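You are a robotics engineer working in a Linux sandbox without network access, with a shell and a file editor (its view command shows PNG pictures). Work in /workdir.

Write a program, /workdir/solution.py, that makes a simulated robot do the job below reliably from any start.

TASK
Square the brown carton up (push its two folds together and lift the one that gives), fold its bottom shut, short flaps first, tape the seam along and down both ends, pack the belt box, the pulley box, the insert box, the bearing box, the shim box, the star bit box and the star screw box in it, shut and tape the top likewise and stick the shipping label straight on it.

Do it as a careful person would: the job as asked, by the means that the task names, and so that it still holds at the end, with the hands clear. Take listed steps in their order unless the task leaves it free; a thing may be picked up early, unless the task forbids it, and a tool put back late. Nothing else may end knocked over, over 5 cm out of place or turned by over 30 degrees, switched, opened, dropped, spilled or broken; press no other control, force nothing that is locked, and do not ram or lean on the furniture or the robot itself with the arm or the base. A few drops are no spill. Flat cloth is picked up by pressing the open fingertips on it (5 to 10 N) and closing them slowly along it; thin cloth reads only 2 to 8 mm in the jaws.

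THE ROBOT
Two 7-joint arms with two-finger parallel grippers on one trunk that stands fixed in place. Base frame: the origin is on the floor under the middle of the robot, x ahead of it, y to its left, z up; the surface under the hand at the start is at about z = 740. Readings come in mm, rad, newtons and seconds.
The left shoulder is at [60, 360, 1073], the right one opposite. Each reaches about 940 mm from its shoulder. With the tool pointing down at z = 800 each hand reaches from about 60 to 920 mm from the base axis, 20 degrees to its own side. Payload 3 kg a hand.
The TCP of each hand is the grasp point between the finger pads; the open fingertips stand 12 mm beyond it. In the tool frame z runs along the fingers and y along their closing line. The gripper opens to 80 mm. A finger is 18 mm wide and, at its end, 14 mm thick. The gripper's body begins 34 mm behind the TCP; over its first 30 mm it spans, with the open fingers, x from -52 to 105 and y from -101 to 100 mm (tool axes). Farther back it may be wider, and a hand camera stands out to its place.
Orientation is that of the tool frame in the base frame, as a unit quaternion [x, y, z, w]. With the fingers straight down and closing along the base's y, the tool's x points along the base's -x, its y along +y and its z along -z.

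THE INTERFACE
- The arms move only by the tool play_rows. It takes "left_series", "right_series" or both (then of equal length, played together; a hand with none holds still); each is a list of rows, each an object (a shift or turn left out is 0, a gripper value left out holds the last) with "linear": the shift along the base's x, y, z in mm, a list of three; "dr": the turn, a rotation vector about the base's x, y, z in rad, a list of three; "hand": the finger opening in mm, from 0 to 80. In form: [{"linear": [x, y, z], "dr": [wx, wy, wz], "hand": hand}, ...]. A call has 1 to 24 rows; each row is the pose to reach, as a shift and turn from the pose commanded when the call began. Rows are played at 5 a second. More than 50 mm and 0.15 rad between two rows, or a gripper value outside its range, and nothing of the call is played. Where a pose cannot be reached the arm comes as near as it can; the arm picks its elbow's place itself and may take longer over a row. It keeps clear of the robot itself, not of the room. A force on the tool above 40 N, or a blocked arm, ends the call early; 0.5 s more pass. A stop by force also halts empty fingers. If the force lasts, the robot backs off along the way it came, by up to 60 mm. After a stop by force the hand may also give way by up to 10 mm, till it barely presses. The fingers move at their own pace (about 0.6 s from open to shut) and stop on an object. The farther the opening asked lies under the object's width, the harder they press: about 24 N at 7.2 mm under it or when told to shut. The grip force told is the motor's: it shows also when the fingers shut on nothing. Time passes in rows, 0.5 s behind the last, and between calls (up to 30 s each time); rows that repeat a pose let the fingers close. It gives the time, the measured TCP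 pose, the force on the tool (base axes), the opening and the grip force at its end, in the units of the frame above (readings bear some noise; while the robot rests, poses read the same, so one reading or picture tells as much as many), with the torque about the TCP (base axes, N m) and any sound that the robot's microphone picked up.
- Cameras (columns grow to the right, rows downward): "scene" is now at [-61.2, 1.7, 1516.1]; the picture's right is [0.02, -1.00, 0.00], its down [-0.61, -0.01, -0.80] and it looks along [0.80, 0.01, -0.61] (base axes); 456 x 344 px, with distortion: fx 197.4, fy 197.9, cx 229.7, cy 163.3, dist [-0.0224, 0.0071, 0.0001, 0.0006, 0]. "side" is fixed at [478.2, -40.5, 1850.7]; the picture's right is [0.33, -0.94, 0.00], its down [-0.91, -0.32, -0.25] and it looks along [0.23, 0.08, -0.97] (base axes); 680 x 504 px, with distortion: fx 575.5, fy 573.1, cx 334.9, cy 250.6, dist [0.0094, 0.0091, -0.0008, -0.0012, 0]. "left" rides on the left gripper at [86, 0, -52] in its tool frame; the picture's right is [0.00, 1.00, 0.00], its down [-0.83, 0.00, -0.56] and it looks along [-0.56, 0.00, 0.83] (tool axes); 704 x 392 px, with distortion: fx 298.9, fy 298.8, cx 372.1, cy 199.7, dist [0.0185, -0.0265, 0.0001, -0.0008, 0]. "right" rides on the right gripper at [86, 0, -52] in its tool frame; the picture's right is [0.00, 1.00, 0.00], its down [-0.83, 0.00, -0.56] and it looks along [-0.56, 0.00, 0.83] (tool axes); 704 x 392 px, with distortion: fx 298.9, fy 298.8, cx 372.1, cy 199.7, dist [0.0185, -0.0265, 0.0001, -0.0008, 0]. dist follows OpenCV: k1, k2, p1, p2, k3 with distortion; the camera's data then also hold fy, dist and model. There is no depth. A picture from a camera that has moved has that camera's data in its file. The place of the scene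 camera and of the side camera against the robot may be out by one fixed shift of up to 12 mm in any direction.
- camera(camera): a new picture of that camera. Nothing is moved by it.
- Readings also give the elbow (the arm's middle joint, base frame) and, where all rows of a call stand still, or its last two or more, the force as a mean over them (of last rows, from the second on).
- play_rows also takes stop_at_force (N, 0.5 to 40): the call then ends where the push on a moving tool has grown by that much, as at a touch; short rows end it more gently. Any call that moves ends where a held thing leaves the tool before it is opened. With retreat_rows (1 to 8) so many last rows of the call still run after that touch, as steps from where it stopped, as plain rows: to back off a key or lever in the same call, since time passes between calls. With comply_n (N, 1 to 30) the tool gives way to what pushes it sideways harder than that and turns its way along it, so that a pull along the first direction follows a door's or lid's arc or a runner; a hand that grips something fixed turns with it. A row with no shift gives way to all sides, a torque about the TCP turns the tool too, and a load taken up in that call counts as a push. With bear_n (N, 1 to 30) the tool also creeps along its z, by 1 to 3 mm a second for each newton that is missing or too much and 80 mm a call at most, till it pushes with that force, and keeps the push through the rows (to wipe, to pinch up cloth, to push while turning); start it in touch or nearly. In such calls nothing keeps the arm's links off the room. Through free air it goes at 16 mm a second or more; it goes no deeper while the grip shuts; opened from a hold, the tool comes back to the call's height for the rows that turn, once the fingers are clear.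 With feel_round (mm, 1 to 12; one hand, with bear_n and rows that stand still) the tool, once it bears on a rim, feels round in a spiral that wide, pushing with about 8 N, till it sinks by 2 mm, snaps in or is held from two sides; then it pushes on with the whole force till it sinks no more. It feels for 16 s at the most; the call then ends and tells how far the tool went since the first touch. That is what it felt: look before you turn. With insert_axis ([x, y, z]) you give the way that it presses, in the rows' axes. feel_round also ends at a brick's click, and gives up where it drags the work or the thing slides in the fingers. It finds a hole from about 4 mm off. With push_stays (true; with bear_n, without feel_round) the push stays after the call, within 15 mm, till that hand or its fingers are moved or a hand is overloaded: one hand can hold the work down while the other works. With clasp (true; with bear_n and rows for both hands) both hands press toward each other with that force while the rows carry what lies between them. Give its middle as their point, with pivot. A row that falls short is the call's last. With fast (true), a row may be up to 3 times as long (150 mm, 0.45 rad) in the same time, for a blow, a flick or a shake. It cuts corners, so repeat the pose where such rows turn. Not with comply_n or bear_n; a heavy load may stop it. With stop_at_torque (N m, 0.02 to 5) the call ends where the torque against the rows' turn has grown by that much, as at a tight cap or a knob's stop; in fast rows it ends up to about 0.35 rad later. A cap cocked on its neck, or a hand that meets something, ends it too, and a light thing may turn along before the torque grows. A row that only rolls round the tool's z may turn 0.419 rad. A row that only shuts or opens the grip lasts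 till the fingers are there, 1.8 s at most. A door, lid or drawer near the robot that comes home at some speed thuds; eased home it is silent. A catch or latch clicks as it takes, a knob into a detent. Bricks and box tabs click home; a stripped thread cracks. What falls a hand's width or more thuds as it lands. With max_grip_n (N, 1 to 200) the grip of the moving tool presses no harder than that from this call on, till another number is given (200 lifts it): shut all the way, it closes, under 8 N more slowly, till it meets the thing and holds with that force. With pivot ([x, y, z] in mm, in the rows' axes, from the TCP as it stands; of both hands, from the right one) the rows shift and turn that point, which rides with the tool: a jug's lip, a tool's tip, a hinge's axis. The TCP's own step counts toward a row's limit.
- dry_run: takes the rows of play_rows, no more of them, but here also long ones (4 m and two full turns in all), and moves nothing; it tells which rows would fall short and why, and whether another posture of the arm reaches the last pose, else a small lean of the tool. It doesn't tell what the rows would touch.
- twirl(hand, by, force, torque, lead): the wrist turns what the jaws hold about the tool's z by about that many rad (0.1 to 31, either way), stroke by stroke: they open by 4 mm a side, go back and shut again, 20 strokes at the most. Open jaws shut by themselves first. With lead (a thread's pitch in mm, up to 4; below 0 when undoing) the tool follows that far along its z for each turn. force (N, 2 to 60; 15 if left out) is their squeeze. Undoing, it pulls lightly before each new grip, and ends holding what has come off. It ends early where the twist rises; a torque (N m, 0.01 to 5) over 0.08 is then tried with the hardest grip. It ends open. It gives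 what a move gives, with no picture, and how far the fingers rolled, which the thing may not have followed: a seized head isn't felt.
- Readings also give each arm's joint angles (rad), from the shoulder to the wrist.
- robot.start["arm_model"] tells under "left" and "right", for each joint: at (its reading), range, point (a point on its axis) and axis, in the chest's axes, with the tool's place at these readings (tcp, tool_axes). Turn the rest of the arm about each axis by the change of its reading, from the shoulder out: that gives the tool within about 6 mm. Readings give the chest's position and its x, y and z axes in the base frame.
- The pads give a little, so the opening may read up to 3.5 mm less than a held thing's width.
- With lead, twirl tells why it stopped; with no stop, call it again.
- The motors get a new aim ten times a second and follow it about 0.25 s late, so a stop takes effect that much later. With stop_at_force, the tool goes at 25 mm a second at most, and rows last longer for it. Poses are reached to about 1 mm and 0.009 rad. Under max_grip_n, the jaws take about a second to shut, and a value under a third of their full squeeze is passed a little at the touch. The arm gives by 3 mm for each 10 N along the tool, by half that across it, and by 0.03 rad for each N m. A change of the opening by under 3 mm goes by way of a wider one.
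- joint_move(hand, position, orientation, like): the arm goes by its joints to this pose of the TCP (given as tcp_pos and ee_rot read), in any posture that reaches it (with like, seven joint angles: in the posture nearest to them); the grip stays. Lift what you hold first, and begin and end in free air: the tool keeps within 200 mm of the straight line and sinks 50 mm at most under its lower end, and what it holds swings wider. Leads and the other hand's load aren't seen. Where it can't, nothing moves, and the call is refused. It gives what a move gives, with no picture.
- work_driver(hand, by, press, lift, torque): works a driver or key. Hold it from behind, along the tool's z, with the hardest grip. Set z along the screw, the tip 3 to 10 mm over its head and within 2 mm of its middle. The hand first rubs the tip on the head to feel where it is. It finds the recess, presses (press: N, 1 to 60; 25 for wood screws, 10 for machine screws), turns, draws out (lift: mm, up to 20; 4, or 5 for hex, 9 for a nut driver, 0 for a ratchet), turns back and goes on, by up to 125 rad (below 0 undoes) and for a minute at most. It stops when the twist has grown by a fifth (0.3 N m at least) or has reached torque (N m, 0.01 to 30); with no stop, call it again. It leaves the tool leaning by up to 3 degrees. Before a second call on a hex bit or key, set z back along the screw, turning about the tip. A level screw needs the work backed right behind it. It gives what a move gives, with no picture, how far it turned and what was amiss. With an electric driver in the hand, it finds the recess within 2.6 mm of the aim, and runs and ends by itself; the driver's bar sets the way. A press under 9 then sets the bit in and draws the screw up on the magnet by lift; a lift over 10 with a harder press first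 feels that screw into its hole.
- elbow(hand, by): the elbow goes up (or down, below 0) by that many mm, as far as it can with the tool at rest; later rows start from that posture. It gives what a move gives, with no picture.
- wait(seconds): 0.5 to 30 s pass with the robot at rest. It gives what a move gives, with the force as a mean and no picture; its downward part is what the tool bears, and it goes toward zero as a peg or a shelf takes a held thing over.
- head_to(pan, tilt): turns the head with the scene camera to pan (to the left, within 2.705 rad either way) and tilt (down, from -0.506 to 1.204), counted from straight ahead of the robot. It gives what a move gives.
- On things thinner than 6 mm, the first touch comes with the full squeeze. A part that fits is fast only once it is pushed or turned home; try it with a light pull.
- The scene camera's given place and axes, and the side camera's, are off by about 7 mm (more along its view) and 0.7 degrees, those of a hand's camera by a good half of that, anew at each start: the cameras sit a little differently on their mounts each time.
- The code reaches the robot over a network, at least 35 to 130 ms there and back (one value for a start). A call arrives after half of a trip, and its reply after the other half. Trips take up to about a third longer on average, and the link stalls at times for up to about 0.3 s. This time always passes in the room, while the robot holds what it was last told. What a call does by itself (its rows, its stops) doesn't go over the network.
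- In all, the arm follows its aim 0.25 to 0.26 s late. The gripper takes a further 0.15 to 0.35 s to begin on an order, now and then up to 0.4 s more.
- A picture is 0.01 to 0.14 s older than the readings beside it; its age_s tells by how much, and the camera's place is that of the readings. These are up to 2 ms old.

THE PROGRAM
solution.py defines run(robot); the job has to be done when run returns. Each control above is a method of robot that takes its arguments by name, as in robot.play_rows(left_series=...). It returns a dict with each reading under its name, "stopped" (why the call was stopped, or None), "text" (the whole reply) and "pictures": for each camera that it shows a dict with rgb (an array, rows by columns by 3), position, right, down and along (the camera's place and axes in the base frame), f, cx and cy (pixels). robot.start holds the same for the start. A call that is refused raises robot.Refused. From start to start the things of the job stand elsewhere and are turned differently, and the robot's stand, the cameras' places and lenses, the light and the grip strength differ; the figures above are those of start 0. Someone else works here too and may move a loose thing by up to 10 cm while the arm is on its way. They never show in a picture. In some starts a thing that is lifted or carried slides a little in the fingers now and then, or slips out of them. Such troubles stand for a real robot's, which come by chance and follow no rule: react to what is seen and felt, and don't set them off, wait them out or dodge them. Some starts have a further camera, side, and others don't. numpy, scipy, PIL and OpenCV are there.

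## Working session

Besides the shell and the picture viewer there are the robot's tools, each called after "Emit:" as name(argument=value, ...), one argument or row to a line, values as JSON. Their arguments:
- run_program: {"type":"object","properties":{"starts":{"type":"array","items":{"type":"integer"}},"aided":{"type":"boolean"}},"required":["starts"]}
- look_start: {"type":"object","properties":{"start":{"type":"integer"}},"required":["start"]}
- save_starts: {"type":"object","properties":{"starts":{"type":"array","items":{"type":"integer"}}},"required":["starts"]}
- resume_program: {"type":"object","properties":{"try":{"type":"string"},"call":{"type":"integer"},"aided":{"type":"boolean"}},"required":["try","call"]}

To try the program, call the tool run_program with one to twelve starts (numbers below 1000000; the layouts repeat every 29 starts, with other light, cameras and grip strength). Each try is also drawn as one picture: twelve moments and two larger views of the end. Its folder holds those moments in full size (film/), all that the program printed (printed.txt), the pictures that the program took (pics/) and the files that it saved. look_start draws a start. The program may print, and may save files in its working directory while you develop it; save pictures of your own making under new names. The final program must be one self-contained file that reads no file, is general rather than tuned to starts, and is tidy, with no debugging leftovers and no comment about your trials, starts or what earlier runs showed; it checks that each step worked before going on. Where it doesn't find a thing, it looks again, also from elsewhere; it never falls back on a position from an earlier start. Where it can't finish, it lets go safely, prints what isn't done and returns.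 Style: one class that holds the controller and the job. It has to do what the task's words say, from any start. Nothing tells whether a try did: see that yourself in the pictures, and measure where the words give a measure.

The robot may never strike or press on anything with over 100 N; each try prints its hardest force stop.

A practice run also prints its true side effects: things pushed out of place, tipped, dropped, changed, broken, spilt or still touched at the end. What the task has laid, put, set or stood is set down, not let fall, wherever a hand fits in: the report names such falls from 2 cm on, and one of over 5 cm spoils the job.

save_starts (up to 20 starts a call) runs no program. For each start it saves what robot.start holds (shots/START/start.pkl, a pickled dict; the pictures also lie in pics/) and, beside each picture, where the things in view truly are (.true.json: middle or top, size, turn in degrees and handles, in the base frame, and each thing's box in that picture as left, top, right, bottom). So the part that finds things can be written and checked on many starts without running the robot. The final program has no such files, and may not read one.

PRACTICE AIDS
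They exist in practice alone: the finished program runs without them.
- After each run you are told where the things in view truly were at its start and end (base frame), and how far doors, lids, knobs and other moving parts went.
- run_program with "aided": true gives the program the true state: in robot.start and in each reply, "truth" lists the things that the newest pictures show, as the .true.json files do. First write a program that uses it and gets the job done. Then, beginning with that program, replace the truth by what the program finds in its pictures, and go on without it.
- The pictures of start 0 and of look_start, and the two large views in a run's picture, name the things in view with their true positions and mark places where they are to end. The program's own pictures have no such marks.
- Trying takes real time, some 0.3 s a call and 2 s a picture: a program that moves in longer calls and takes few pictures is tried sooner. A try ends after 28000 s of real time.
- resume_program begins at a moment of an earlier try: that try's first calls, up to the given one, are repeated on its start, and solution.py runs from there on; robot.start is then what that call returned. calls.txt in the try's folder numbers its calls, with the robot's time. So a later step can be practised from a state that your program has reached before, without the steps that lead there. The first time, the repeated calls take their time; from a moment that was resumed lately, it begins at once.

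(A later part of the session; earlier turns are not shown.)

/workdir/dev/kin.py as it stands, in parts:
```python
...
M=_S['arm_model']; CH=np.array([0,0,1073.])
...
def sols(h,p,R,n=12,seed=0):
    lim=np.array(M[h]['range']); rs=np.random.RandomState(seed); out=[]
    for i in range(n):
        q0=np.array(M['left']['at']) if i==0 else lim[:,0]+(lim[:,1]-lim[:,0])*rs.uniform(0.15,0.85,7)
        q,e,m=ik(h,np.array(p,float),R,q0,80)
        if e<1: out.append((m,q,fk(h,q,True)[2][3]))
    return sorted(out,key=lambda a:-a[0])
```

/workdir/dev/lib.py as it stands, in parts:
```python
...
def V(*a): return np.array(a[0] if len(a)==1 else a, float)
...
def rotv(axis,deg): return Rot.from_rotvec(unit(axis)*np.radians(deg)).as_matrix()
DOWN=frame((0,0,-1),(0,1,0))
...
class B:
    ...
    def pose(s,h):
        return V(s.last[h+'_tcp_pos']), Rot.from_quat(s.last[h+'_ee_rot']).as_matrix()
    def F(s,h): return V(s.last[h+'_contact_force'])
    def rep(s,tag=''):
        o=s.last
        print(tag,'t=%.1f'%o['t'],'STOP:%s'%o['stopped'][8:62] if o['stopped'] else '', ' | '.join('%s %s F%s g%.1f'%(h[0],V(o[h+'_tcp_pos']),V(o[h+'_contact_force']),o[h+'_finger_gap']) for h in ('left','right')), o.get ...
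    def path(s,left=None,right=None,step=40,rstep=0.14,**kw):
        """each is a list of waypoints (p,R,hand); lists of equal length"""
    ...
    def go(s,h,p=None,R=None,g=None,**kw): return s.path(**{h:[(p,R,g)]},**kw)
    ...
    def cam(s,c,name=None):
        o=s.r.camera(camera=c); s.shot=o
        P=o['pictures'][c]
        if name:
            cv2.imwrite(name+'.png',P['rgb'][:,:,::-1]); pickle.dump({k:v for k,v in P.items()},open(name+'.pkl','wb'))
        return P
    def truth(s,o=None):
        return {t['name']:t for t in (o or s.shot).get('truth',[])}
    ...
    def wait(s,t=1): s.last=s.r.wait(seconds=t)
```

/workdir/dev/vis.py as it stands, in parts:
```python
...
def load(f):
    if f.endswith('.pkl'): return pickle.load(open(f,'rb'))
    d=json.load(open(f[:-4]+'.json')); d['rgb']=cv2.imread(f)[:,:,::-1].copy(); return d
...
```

```bash
cd /workdir; ls; ls dev tmp runs; cat dev/lib.py; cat dev/mk.sh; cat tmp/k1.py
```

```text
dev
pics
runs
shots
solution.py
start0
tmp
dev:
e1.py
e2.py
e3.py
e4.py
kin.py
lib.py
mk.sh
vis.py

runs:
003_start5
004_start5
005_start5
006_start5
007_start5
008_start5
009_start5
010_start5
011_start5
012_start5
013_start5
014_start5

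tmp:
a.png
b.png
k1.py
mont.py
tab.py
import numpy as np, cv2, time, json, pickle
from scipy.spatial.transform import Rotation as Rot, Slerp
np.set_printoptions(precision=1, suppress=True, linewidth=200)
def V(*a): return np.array(a[0] if len(a)==1 else a, float)
def unit(v): v=V(v); return v/np.linalg.norm(v)
def frame(z, y=None, x=None):
    z=unit(z)
    if y is not None:
        y=V(y); y=unit(y-z*(y@z)); x=np.cross(y,z)
    else:
        x=V(x); x=unit(x-z*(x@z)); y=np.cross(z,x)
    return np.c_[x,y,z]
def rotv(axis,deg): return Rot.from_rotvec(unit(axis)*np.radians(deg)).as_matrix()
DOWN=frame((0,0,-1),(0,1,0))
X,Y,Z=np.eye(3)
class B:
    def __init__(s,robot):
        s.r=robot; s.last=robot.start; s.n=0
        s.cmd={h:s.pose(h) for h in ('left','right')}
    def pose(s,h):
        return V(s.last[h+'_tcp_pos']), Rot.from_quat(s.last[h+'_ee_rot']).as_matrix()
    def F(s,h): return V(s.last[h+'_contact_force'])
    def rep(s,tag=''):
        o=s.last
        print(tag,'t=%.1f'%o['t'],'STOP:%s'%o['stopped'][8:62] if o['stopped'] else '', ' | '.join('%s %s F%s g%.1f'%(h[0],V(o[h+'_tcp_pos']),V(o[h+'_contact_force']),o[h+'_finger_gap']) for h in ('left','right')), o.get('sound',''))
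    def path(s,left=None,right=None,step=40,rstep=0.14,**kw):
        """each is a list of waypoints (p,R,hand); lists of equal length"""
        W={h:w for h,w in (('left',left),('right',right)) if w}
        n=len(next(iter(W.values())))
        rows={h:[] for h in W}; cur={h:s.cmd[h] for h in W}
        for i in range(n):
            k=1; tg={}
            for h in W:
                w=list(W[h][i])+[None]*2
                p=cur[h][0] if w[0] is None else V(w[0]); R=cur[h][1] if w[1] is None else w[1]
                rv=Rot.from_matrix(R@cur[h][1].T).as_rotvec()
                k=max(k,int(np.ceil(np.linalg.norm(p-cur[h][0])/step-1e-6)),int(np.ceil(np.linalg.norm(rv)/rstep-1e-6)))
                tg[h]=(p,R,rv,w[2])
            for h in W:
                p,R,rv,g=tg[h]
                for j in range(1,k+1):
                    rows[h].append((cur[h][0]+(p-cur[h][0])*j/k, Rot.from_rotvec(rv*j/k).as_matrix()@cur[h][1], g))
                cur[h]=(p,R)
        N=len(next(iter(rows.values())))
        for a in range(0,N,24):
            args={}
            for h in W:
                p0,R0=s.cmd[h]; L=[]
                for p,R,g in rows[h][a:a+24]:
                    d={'linear':(p-p0).tolist(),'dr':Rot.from_matrix(R@R0.T).as_rotvec().tolist()}
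                    if g is not None: d['hand']=float(g)
                    L.append(d)
                args[h+'_series']=L
            s.last=s.r.play_rows(**args,**kw); s.n+=1
            if s.last['stopped']:
                for h in W: s.cmd[h]=s.pose(h)
                return False
            for h in W:
                s.cmd[h]=rows[h][min(a+24,N)-1][:2]
                if np.linalg.norm(s.pose(h)[0]-s.cmd[h][0])>25: print('  off',h,s.pose(h)[0]-s.cmd[h][0])
            ex=[l for l in s.last['text'].split('\n') if not l.startswith(('t:','left_','right_','chest','head','left joints','right joints','stops so far'))]
            if ex: print('  TXT',ex)
            for h in W:
                if any(l.startswith(h+' hand out of reach') for l in ex): s.cmd[h]=s.pose(h); return False
        return True
    def go(s,h,p=None,R=None,g=None,**kw): return s.path(**{h:[(p,R,g)]},**kw)
    def jm(s,h,p,R,like=None):
        k={'like':list(like)} if like is not None else {}
        s.last=s.r.joint_move(hand=h,position=list(map(float,p)),orientation=Rot.from_matrix(R).as_quat().tolist(),**k)
        s.cmd[h]=s.pose(h)
    def cam(s,c,name=None):
        o=s.r.camera(camera=c); s.shot=o
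        P=o['pictures'][c]
        if name:
            cv2.imwrite(name+'.png',P['rgb'][:,:,::-1]); pickle.dump({k:v for k,v in P.items()},open(name+'.pkl','wb'))
        return P
    def truth(s,o=None):
        return {t['name']:t for t in (o or s.shot).get('truth',[])}
    def lookpose(s,target,dirn,dist,up):
        """tool pose whose camera looks along dirn at the target; up = world direction of picture's up"""
        al=unit(dirn); dn=-V(up); dn=unit(dn-al*(dn@al)); rt=np.cross(dn,al)
        Ct=np.c_[[0,1,0],[-0.826,0,-0.563],[-0.563,0,0.826]]
        R=np.c_[rt,dn,al]@Ct.T
        u,_,vt=np.linalg.svd(R); R=u@vt
        return V(target)-al*dist-R@V(86,0,-52),R
    def tr(s,*keys,cam='side',name=None):
        s.cam(cam,name); T=s.truth(); out=[]
        for n,t in T.items():
            if any(k in n for k in keys) and 'inside' not in n:
                out.append('%s %s %s'%(n.replace('brown carton','C'),[int(v) for v in t['centre']], t['now'] if 'now' in t else 'yaw%s tilt%s'%(t['yaw'],t['tilt'])))
        print('   T:','; '.join(sorted(out))); return T
    def hold(s,h,g,n=3): return s.path(**{h:[(None,None,g)]*n})
    def wait(s,t=1): s.last=s.r.wait(seconds=t)
#!/bin/bash
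cd /workdir; cat dev/lib.py "$@" > solution.py
import sys; sys.path.insert(0,'dev')
from lib import *
from kin import *
np.set_printoptions(precision=2)
def pinch(c,Rc,phi,sl=1,sr=1,r1=125,r2=35,toe=15):
    eu,eh,ew=Rc.T; a=np.radians(phi); t=np.radians(toe)
    d=eu*np.cos(a)+ew*np.sin(a); n=-eu*np.sin(a)+ew*np.cos(a)
    L=(c-110*eu+d*(r1-80)+1.8*n-109*eh, frame(eh*np.cos(t)+d*np.sin(t),x=-d*sl))
    R=(c+110*eu+d*(r2-80)-1.8*n-109*eh, frame(eh*np.cos(t)-d*np.sin(t),x=d*sr))
    return L,R
R0=np.c_[-Y,X,Z]
seq=[(V(606,7,767),R0,16.6),(V(606,20,900),R0,40),(V(640,40,900),rotv(Y,45)@R0,60),(V(660,40,900),rotv(Y,90)@R0,90),(V(660,40,900),rotv(Y,90)@R0,135),(V(660,40,900),rotv(Z,45)@rotv(Y,90)@R0,90),(V(660,40,871),rotv(Z,90)@rotv(Y,90)@R0,90)]
for h,i in (('left',0),('right',1)):
  for s in (1,-1):
    print(h,s)
    P=[pinch(*a,s,s)[i] for a in seq]
    for m,q,e in sols(h,*P[0],n=10)[:1]:
        print('  ',P[0][0],round(m,2),q,e)
        for A,B_ in zip(P,P[1:]):
            rv=Rot.from_matrix(B_[1]@A[1].T).as_rotvec()
            for f in np.linspace(0.2,1,5): q,er,m=ik(h,A[0]+(B_[0]-A[0])*f,Rot.from_rotvec(rv*f).as_matrix()@A[1],q,30)
            print('  ',B_[0],round(er,1),round(m,2),q)
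print('gun')
def gunpose(roller,th,t=X,n=Z):
    a=t*np.cos(np.radians(th))-n*np.sin(np.radians(th)); b=t*np.sin(np.radians(th))+n*np.cos(np.radians(th)); c=np.cross(a,b)
    return V(roller)-188*a+33*b, np.c_[-a,b,-c]
for top in (921,841):
    q=None
    for r,th in (((782,40,top-45),105),((782,40,top+12),100),((600,40,top+12),85),((538,40,top+12),50),((538,40,top-50),30),((538,40,top-50),70)):
        p,R=gunpose(r,th)
        if q is None: q=sols('right',p,R,n=20)[0][1]
        q,er,m=ik('right',p,R,q); print(p,round(er,1),round(m,2),q,fk('right',q,True)[2][3])
```

```bash
cd /workdir; cat dev/kin.py; cat dev/vis.py; cat tmp/mont.py; ls runs/013_start5; cat runs/013_start5/calls.txt | tail -45
```

```text
import numpy as np, pickle
from scipy.spatial.transform import Rotation as Rot
from scipy.optimize import least_squares
_S=pickle.load(open('/workdir/shots/0/start.pkl','rb'))
M=_S['arm_model']; CH=np.array([0,0,1073.])
def rod(a,t):
    K=np.array([[0,-a[2],a[1]],[a[2],0,-a[0]],[-a[1],a[0],0]]); return np.eye(3)+np.sin(t)*K+(1-np.cos(t))*K@K
def fk(h,q,full=False):
    m=M[h]; R=np.eye(3); t=np.zeros(3); P=[];A=[]
    for i in range(7):
        a=np.array(m['axis'][i]); a=a/np.linalg.norm(a); p=np.array(m['point'][i])
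        P.append(R@p+t+CH); A.append(R@a)
        Ri=rod(a,q[i]-m['at'][i]); t=R@(p-Ri@p)+t; R=R@Ri
    p=R@np.array(m['tcp'])+t+CH; Rt=R@np.array(m['tool_axes']).T
    return (p,Rt,np.array(P),np.array(A)) if full else (p,Rt)
def ik(h,p,R,q0,it=60,qn=None):
    lim=np.array(M[h]['range']); q=np.array(q0,float); mid=lim.mean(1); half=(lim[:,1]-lim[:,0])/2
    for k in range(it):
        pp,RR,P,A=fk(h,q,True)
        e=np.r_[(p-pp)/300,Rot.from_matrix(R@RR.T).as_rotvec()]
        J=np.r_[np.cross(A,pp-P).T/300,A.T]
        Ji=J.T@np.linalg.inv(J@J.T+1e-3*np.eye(6))
        dq=Ji@e
        if k<it-15:
            g=-((q-mid)/half)**5*0.3 if qn is None else (np.array(qn)-q)*0.2
            dq+=(np.eye(7)-Ji@J)@g
        n=np.abs(dq).max()
        if n>0.3: dq*=0.3/n
        q=np.clip(q+dq,lim[:,0],lim[:,1])
    pp,RR=fk(h,q)
    err=np.linalg.norm(p-pp)+200*np.linalg.norm(Rot.from_matrix(R@RR.T).as_rotvec())
    return q,err,np.minimum(q-lim[:,0],lim[:,1]-q).min()
def sols(h,p,R,n=12,seed=0):
    lim=np.array(M[h]['range']); rs=np.random.RandomState(seed); out=[]
    for i in range(n):
        q0=np.array(M['left']['at']) if i==0 else lim[:,0]+(lim[:,1]-lim[:,0])*rs.uniform(0.15,0.85,7)
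        q,e,m=ik(h,np.array(p,float),R,q0,80)
        if e<1: out.append((m,q,fk(h,q,True)[2][3]))
    return sorted(out,key=lambda a:-a[0])
import numpy as np, cv2, pickle, json
def load(f):
    if f.endswith('.pkl'): return pickle.load(open(f,'rb'))
    d=json.load(open(f[:-4]+'.json')); d['rgb']=cv2.imread(f)[:,:,::-1].copy(); return d
def proj(P,pts):
    q=np.asarray(pts,float)-np.asarray(P['position'])
    z=q@np.asarray(P['along']); x=q@np.asarray(P['right'])/z; y=q@np.asarray(P['down'])/z
    k1,k2,p1,p2,k3=P['dist']; r=x*x+y*y; d=1+k1*r+k2*r*r+k3*r**3
    u=x*d+2*p1*x*y+p2*(r+2*x*x); v=y*d+p1*(r+2*y*y)+2*p2*x*y
    o=np.stack([P['f']*u+P['cx'],P['fy']*v+P['cy']],-1); o[(z<1)|(r>2.6)]=-1000
    return o
def ray(P,uv):
    K=np.array([[P['f'],0,P['cx']],[0,P['fy'],P['cy']],[0,0,1]])
    n=cv2.undistortPoints(np.array(uv,float).reshape(-1,1,2),K,np.array(P['dist'],float)).reshape(-1,2)
    d=n[:,:1]*np.asarray(P['right'])+n[:,1:]*np.asarray(P['down'])+np.asarray(P['along'])
    return d/np.linalg.norm(d,axis=1,keepdims=True)
def hit(P,uv,o,n=(0,0,1)):
    if np.isscalar(o): o=(0,0,o)
    d=ray(P,uv); n=np.asarray(n,float); c=np.asarray(P['position'])
    return c+d*(((np.asarray(o)-c)@n)/(d@n))[:,None]
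def tri(obs):
    A=np.zeros((3,3)); b=np.zeros(3)
    for P,uv in obs:
        d=ray(P,uv)[0]; M=np.eye(3)-np.outer(d,d); A+=M; b+=M@np.asarray(P['position'])
    return np.linalg.solve(A,b)
def ortho(P,o,eu,ev,ur,vr,s=3,grid=20):
    us=np.arange(ur[0],ur[1],1/s); vs=np.arange(vr[1],vr[0],-1/s)
    pts=np.asarray(o,float)+us[None,:,None]*np.asarray(eu,float)+vs[:,None,None]*np.asarray(ev,float)
    m=proj(P,pts).astype(np.float32)
    im=cv2.remap(P['rgb'][:,:,::-1].copy(),m[...,0],m[...,1],cv2.INTER_CUBIC)
    if grid:
        ov=im.copy()
        for u in range(int(np.ceil(ur[0]/grid))*grid,int(ur[1]),grid):
            x=int((u-ur[0])*s); cv2.line(ov,(x,0),(x,im.shape[0]),(255,255,0),1); cv2.putText(im,str(u),(x+2,12),0,0.4,(0,255,255),1)
        for v in range(int(np.ceil(vr[0]/grid))*grid,int(vr[1]),grid):
            y=int((vr[1]-v)*s); cv2.line(ov,(0,y),(im.shape[1],y),(255,255,0),1); cv2.putText(im,str(v),(2,y-2),0,0.4,(0,255,255),1)
        im=cv2.addWeighted(im,0.75,ov,0.25,0)
    return im
import sys
from PIL import Image, ImageDraw
# usage: mont.py out cols scale files...
out,cols,sc=sys.argv[1],int(sys.argv[2]),float(sys.argv[3])
ims=[]
for f in sys.argv[4:]:
    crop=None
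    if '@' in f: f,c=f.split('@'); crop=tuple(map(int,c.split(',')))
    m=Image.open(f).convert('RGB')
    if crop: m=m.crop(crop)
    m=m.resize((int(m.width*sc),int(m.height*sc)),Image.LANCZOS)
    ImageDraw.Draw(m).text((3,3),f.split('/')[-1],fill=(255,255,0)); ims.append(m)
w=max(m.width for m in ims); h=max(m.height for m in ims)
W=Image.new('RGB',(w*cols,h*((len(ims)+cols-1)//cols)))
for i,m in enumerate(ims): W.paste(m,((i%cols)*w,(i//cols)*h))
W.save(out)
calls.txt
film
film.png
hand0.pkl
hand0.png
hand1.pkl
hand1.png
l.pkl
l.png
pics
printed.txt
r.pkl
r.png
rel.pkl
rel.png
rel2.pkl
rel2.png
s10.pkl
s10.png
s15.pkl
s15.png
s20.pkl
s20.png
s30.pkl
s30.png
s40.pkl
s40.png
s5.pkl
s5.png
s50.pkl
s50.png
s55.pkl
s55.png
solution.py
3 7.3 s play_rows
4 8.1 s play_rows
5 8.8 s play_rows
6 11.2 s play_rows
7 12.1 s play_rows
8 14.1 s play_rows
9 15.5 s play_rows
10 16.5 s play_rows
11 17.8 s play_rows
12 19.0 s play_rows
13 19.8 s play_rows
14 20.9 s play_rows
15 21.0 s camera
16 22.6 s play_rows
17 22.6 s camera
18 24.2 s play_rows
19 24.3 s camera
20 25.9 s play_rows
21 25.9 s camera
22 28.3 s play_rows
23 28.4 s camera
24 30.8 s play_rows
25 30.8 s camera
26 33.2 s play_rows
27 33.3 s camera
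28 34.9 s play_rows
29 34.9 s camera
30 35.0 s camera
31 35.1 s camera
32 37.7 s play_rows
33 40.2 s play_rows
34 42.2 s play_rows
35 42.3 s camera
36 44.0 s play_rows
37 44.1 s camera
38 47.1 s play_rows
39 48.3 s play_rows
40 49.0 s play_rows
41 53.3 s play_rows
42 55.1 s play_rows
43 55.1 s camera
44 58.1 s play_rows
45 58.9 s play_rows
46 60.0 s play_rows
47 60.1 s camera
```

View /workdir/start0/pics/000_side.png

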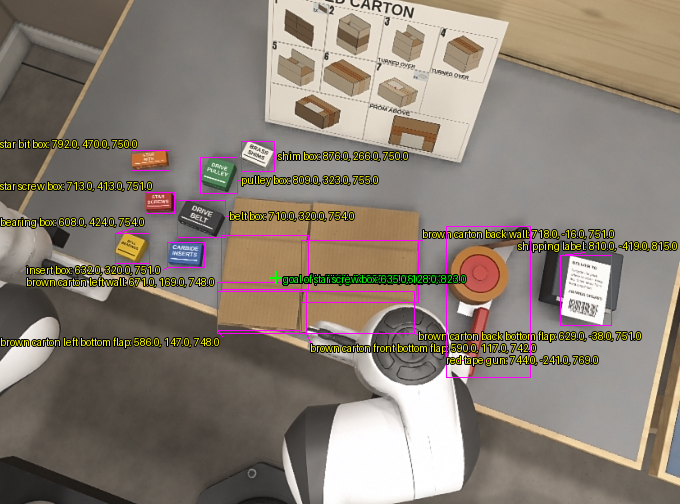

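```bash
cd /workdir; ls runs/004_start5 runs/003_start5 runs/003_start5/pics; cat runs/004_start5/calls.txt; cat dev/e2.py; python3 -c "
import json
d=json.load(open('shots/5/pics/000_side.true.json'))
for t in (d if isinstance(d,list) else d.get('things',d)): print(t)
" | cut -c1-420
```

```text
runs/003_start5:
calls.txt
card.pkl
card.png
film
film.png
g_left.pkl
g_left.png
g_top.pkl
g_top.png
g_top2.pkl
g_top2.png
lab_front.pkl
lab_front.png
lab_top.pkl
lab_top.png
pics
printed.txt
scene.pkl
scene.png
side.pkl
side.png
solution.py

runs/003_start5/pics:
000_left.json
000_left.png
000_right.json
000_right.png
000_scene.json
000_scene.png
000_side.json
000_side.png
003_right.json
003_right.png
005_right.json
005_right.png
009_right.json
009_right.png
014_right.json
014_right.png
019_right.json
019_right.png
020_side.json
020_side.png
021_scene.json
021_scene.png
023_left.json
023_left.png

runs/004_start5:
c0.pkl
c0.png
c1.pkl
c1.png
calls.txt
film
film.png
held.pkl
held.png
pics
pre.pkl
pre.png
printed.txt
side.pkl
side.png
solution.py
1 2.2 s play_rows
2 5.2 s play_rows
3 9.3 s play_rows
4 9.3 s camera
5 10.8 s play_rows
6 16.0 s play_rows
7 22.7 s play_rows
8 22.8 s camera
9 24.2 s play_rows
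10 27.2 s play_rows
11 28.6 s play_rows
12 28.6 s camera
13 30.6 s play_rows
14 31.5 s play_rows
15 33.0 s play_rows
16 33.1 s camera
17 35.2 s play_rows
18 35.3 s camera
def run(robot):
    b=B(robot)
    b.go('right',(700,-250,1000))
    # straight down on the roller
    R=rotv(Y,20)@DOWN
    def cam_at(c,R): return V(c)-R@V(86,0,-52)
    R=rotv(Z,90)@rotv(Y,15)@DOWN
    for i,(c,R) in enumerate([((870,-275,885),rotv(Z,90)@rotv(Y,10)@DOWN),((860,-215,860),rotv(Z,-90)@DOWN)]):
        p=cam_at(c,R)
        b.go('right',(p[0]-60,p[1],950),R); b.go('right',p,R,stop_at_force=5); b.rep(); b.cam('right','c%d'%i); b.go('right',(p[0]-60,p[1],950),R)
    R=rotv(Z,2)@DOWN
    b.go('right',(695,-260.5,900),R)
    b.go('right',(695,-260.5,768),R); b.cam('right','pre')
    b.path(right=[(None,None,0)]*3); b.rep(); print(b.last['right_gripper_force'])
    b.go('right',(695,-260.5,800),R); b.rep(); print(b.last['right_torque'])
    b.go('right',(695,-260.5,950),R); b.rep(); print(b.last['right_torque'])
    b.cam('right','held'); print(b.truth()['red tape gun'])
    b.go('right',(500,-100,980),rotv(Z,40)@R); b.rep(); print(b.last['right_torque'])
    b.cam('side','side'); print(b.truth()['red tape gun'])
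{'name': 'brown carton', 'centre': [725.0, 130.0, 742.0], 'size': [220.0, 101.0, 4.0], 'yaw': -90.0, 'tilt': 0, 'foot_top_z': [740.0, 743.0]}
{'name': 'belt box', 'centre': [710.0, 320.0, 754.0], 'size': [80.0, 44.0, 28.0], 'yaw': -92.0, 'tilt': 0, 'foot_top_z': [740.0, 768.0], 'box': [297, 154, 321, 188]}
{'name': 'brown carton inside', 'top': [680.0, 130.0, 823.0], 'size': [208.0, 148.0], 'yaw': -90.0}
{'name': 'pulley box', 'centre': [800.0, 310.0, 755.0], 'size': [54.0, 54.0, 30.0], 'yaw': -86.0, 'tilt': 0, 'foot_top_z': [740.0, 770.0], 'box': [329, 151, 355, 179]}
{'name': 'insert box', 'centre': [625.0, 315.0, 751.0], 'size': [62.0, 42.0, 22.0], 'yaw': -87.0, 'tilt': 0, 'foot_top_z': [740.0, 762.0], 'box': [267, 168, 290, 196]}
{'name': 'bearing box', 'centre': [640.0, 415.0, 754.0], 'size': [44.0, 44.0, 28.0], 'yaw': -95.0, 'tilt': 0, 'foot_top_z': [740.0, 768.0], 'box': [263, 138, 284, 160]}
{'name': 'shim box', 'centre': [885.0, 340.0, 750.0], 'size': [58.0, 38.0, 20.0], 'yaw': -88.0, 'tilt': 0, 'foot_top_z': [740.0, 760.0], 'box': [358, 137, 379, 161]}
{'name': 'star bit box', 'centre': [805.0, 415.0, 750.0], 'size': [70.0, 28.0, 20.0], 'yaw': -94.0, 'tilt': 0, 'foot_top_z': [740.0, 760.0], 'box': [323, 120, 340, 147]}
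{'name': 'star screw box', 'centre': [725.0, 420.0, 751.0], 'size': [52.0, 34.0, 22.0], 'yaw': -84.0, 'tilt': 0, 'foot_top_z': [740.0, 762.0], 'box': [293, 128, 313, 151]}
{'name': 'shipping label', 'centre': [845.0, -380.0, 815.0], 'size': [76.0, 114.0, 0.0], 'yaw': -90.0, 'tilt': 0, 'foot_top_z': [814.0, 816.0], 'box': [436, 394, 502, 450]}
{'name': 'brown carton back bottom flap', 'centre': [634.0, -30.0, 751.0], 'handles': [[601.0, -66.0, 751.0]], 'moves': 'turns', 'axis': [0.0, -1.0, 0.0], 'pivot': [674.0, -30.0, 751.0], 'now': 0.0, 'shut_open': [90.0, 0.0], 'box': [293, 258, 351, 351]}
{'name': 'brown carton back wall', 'centre': [725.0, -30.0, 751.0], 'moves': 'turns', 'axis': [-1.0, 0.0, 0.0], 'pivot': [725.0, -140.0, 749.0], 'now': 178.0, 'shut_open': [90.0, 0.0], 'box': [323, 244, 393, 341]}
{'name': 'brown carton front bottom flap', 'centre': [634.0, 130.0, 742.0], 'handles': [[601.0, 166.0, 742.0]], 'moves': 'turns', 'axis': [0.0, 1.0, 0.0], 'pivot': [674.0, 130.0, 742.0], 'now': 0.0, 'shut_open': [90.0, 0.0], 'box': [276, 212, 323, 283]}
{'name': 'brown carton left bottom flap', 'centre': [638.0, 160.0, 748.0], 'handles': [[605.0, 134.0, 749.0]], 'moves': 'turns', 'axis': [0.0, -1.0, 0.03], 'pivot': [678.0, 160.0, 748.0], 'now': 0.0, 'shut_open': [90.0, 0.0], 'box': [276, 203, 324, 264]}
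{'name': 'brown carton left wall', 'centre': [725.0, 160.0, 748.0], 'moves': 'turns', 'axis': [-1.0, 0.0, 0.0], 'pivot': [725.0, 80.0, 749.0], 'now': 2.0, 'shut_open': [90.0, 0.0], 'box': [306, 192, 360, 255]}
{'name': 'red tape gun', 'centre': [744.0, -241.0, 769.0], 'size': [307.0, 125.0, 58.0], 'yaw': 2.0, 'tilt': 0, 'foot_top_z': [740.0, 798.0], 'handles': [[651.0, -262.0, 769.0]], 'box': [333, 338, 472, 410]}
```

```bash
cd /workdir; python3 tmp/mont.py tmp/a.png 2 1.1 runs/003_start5/g_top.png runs/003_start5/g_left.png runs/004_start5/c0.png runs/004_start5/c1.png runs/004_start5/held.png runs/003_start5/card.png
```

```text
(no output)
```

View /workdir/tmp/a.png

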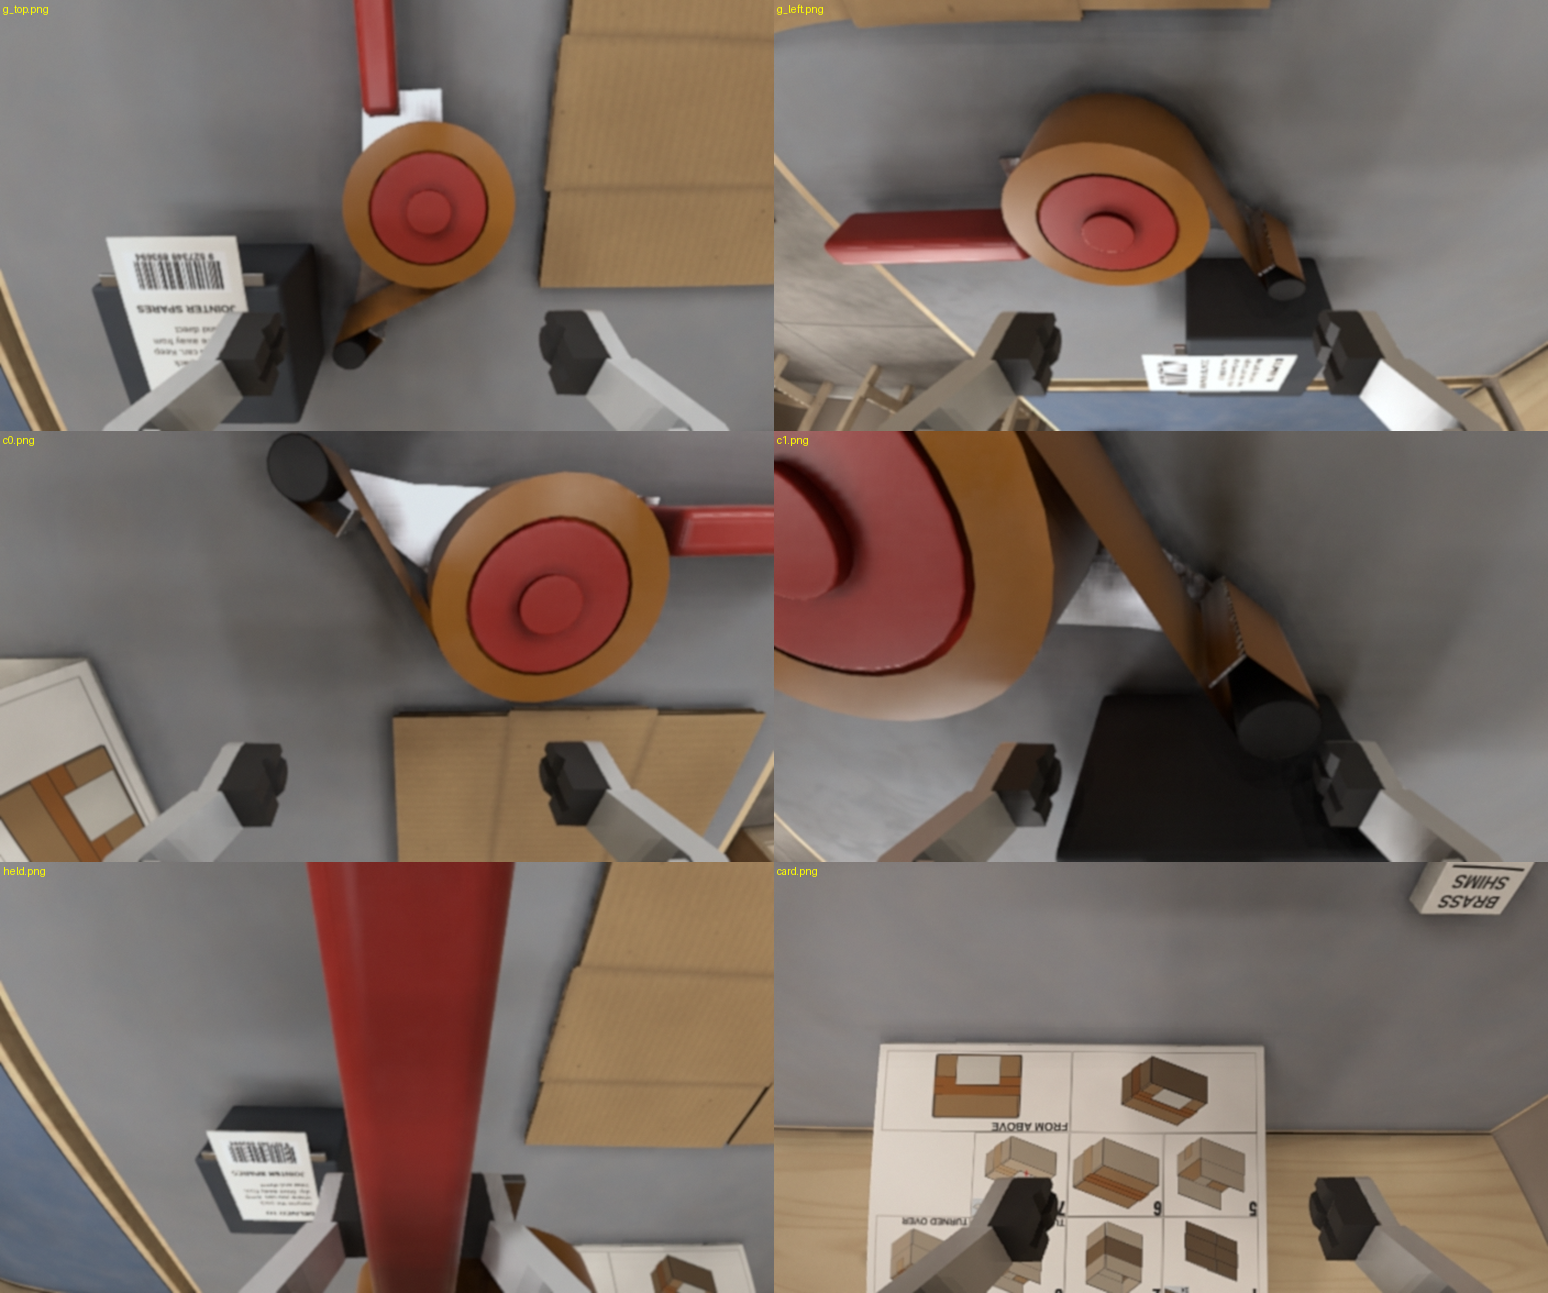

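```bash
cd /workdir; cat >> dev/lib.py <<'EOF'
def gunpose(roller,th,t=X,n=Z):
    """t = trailing direction on the surface, n = its normal"""
    t=V(t); n=V(n)
    a=t*np.cos(np.radians(th))-n*np.sin(np.radians(th)); b=t*np.sin(np.radians(th))+n*np.cos(np.radians(th)); c=np.cross(a,b)
    return V(roller)-188*a+33*b, np.c_[-a,b,-c]
EOF
cat > tmp/k2.py <<'EOF'
import sys; sys.path.insert(0,'dev')
from lib import *
from kin import *
np.set_printoptions(precision=2)
print(np.array(M['right']['range']).T)
for yaw in (0,-30,-45,-60,-90):
  t=rotv(Z,yaw)@X
  for th in (60,90,125):
    p,R=gunpose((700,-60,764),th,t)
    s=sols('right',p,R,n=8)
    print(yaw,th,p,[(round(m,2),q,e) for m,q,e in s[:1]])
EOF
python3 tmp/k2.py
```

```text
[[-2.86 -1.73 -2.86  0.1  -2.86 -0.58 -3.65]
 [ 2.86  1.73  2.86  3.04  2.86  3.12  2.08]]
0 60 [634.58 -60.   943.31] [(np.float64(1.1), array([ 0.24,  0.61, -0.07,  1.93,  1.74,  1.5 ,  0.08]), array([ 302.28, -307.52, 1285.58]))]
0 90 [733. -60. 952.] [(np.float64(0.9), array([0.09, 0.83, 0.08, 1.53, 1.63, 1.43, 0.78]), array([ 346.22, -326.99, 1226.72]))]
0 125 [834.86 -60.   899.07] [(np.float64(0.33), array([0.07, 1.4 , 0.16, 0.66, 1.48, 1.41, 1.69]), array([ 383.33, -322.57, 1046.61]))]
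-30 60 [643.34 -27.29 943.31] [(np.float64(0.71), array([-0.54,  0.8 ,  0.97,  2.07,  2.15,  0.76, -0.49]), array([ 316.53, -435.17, 1260.56]))]
-30 90 [728.58 -76.5  952.  ] [(np.float64(0.91), array([-0.43,  0.79,  0.78,  1.85,  1.96,  0.8 ,  0.31]), array([ 326.11, -418.75, 1252.91]))]
-30 125 [ 816.8  -127.43  899.07] [(np.float64(0.68), array([-0.36,  1.05,  0.68,  1.49,  1.69,  0.81,  1.12]), array([ 364.83, -419.77, 1173.72]))]
-45 60 [653.74 -13.74 943.31] [(np.float64(0.28), array([-0.56,  0.9 ,  1.05,  2.06,  2.59,  0.76, -0.92]), array([ 328.96, -444.63, 1237.73]))]
-45 90 [723.33 -83.33 952.  ] [(np.float64(0.5), array([-0.57,  0.86,  0.96,  1.92,  2.36,  0.69, -0.12]), array([ 324.19, -449.86, 1242.61]))]
-45 125 [ 795.36 -155.36  899.07] [(np.float64(0.66), array([-0.57,  1.07,  0.9 ,  1.67,  2.03,  0.63,  0.68]), array([ 348.69, -469.94, 1178.88]))]
-60 60 [667.29  -3.34 943.31] []
-60 90 [716.5  -88.58 952.  ] [(np.float64(0.11), array([ 2.34, -1.24, -1.9 ,  1.98,  2.76,  0.68, -0.87]), array([ 330.08, -526.56, 1150.22]))]
-60 125 [ 767.43 -176.8   899.07] [(np.float64(0.41), array([ 2.3 , -1.32, -1.97,  1.81,  2.45,  0.55, -0.02]), array([ 325.09, -544.81, 1120.12]))]
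-90 60 [700.     5.42 943.31] [(np.float64(0.77), array([ 1.45,  0.94, -0.96,  1.81, -2.09,  0.64, -0.6 ]), array([ 160.07,  -86.67, 1221.07]))]
-90 90 [700. -93. 952.] [(np.float64(0.5), array([ 1.47,  0.87, -1.04,  2.01, -2.36,  0.69,  0.18]), array([ 158.7 ,  -99.62, 1243.61]))]
-90 125 [ 700.   -194.86  899.07] [(np.float64(0.31), array([ 1.31,  0.9 , -0.96,  2.14, -2.55,  0.88,  1.  ]), array([ 195.54, -108.66, 1231.44]))]
```

```bash
cd /workdir; cat > dev/e5.py <<'EOF'
def run(robot):
    b=B(robot)
    def tq(tag): b.wait(0.5); print(tag,b.pose('right')[0],'F',b.F('right'),'T',np.round(b.last['right_torque'],2).tolist(),'FL',b.F('left'),b.last.get('sound',''),b.last['stopped'] or '')
    RL=rotv(X,-35)@rotv(Z,-90)@DOWN
    b.go('left',(740,140,800),RL,0)
    b.go('left',(740,140,750),RL,0,stop_at_force=15); b.rep()
    R1=rotv(Z,-90)@DOWN
    b.go('right',(700,-200,1000),R1)
    p,R=gunpose((810,-30,790),90)
    b.go('right',p,R); tq('above'); b.cam('left','l0'); print(b.truth().get('red tape gun'))
    b.go('right',*gunpose((810,-30,750),90),stop_at_force=8); tq('touch'); b.cam('left','l1')
    z=b.cmd['right'][0][2]-188-1.5
    for x in (810,800,790,770,750,720,700):
        b.go('right',*gunpose((x,-30,z),90),step=10); tq('x%d'%x)
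    b.cam('left','l2'); b.cam('scene','s2'); print(b.truth().keys())
    for th in (100,110,120,126):
        b.go('right',*gunpose((700,-30,z),th)); tq('th%d'%th)
    b.cam('left','l3')
    for dz in (5,10,20,30):
        b.go('right',*gunpose((700-dz,-30,z+dz),126),step=10); tq('dz%d'%dz)
    b.cam('left','l4')
    for th in (135,145):
        b.go('right',*gunpose((670,-30,z+30),th)); tq('th%d'%th)
    b.cam('left','l5'); b.cam('side','s5')
    print(b.last['text'])
EOF
dev/mk.sh dev/e5.py
```

```text
(no output)
```

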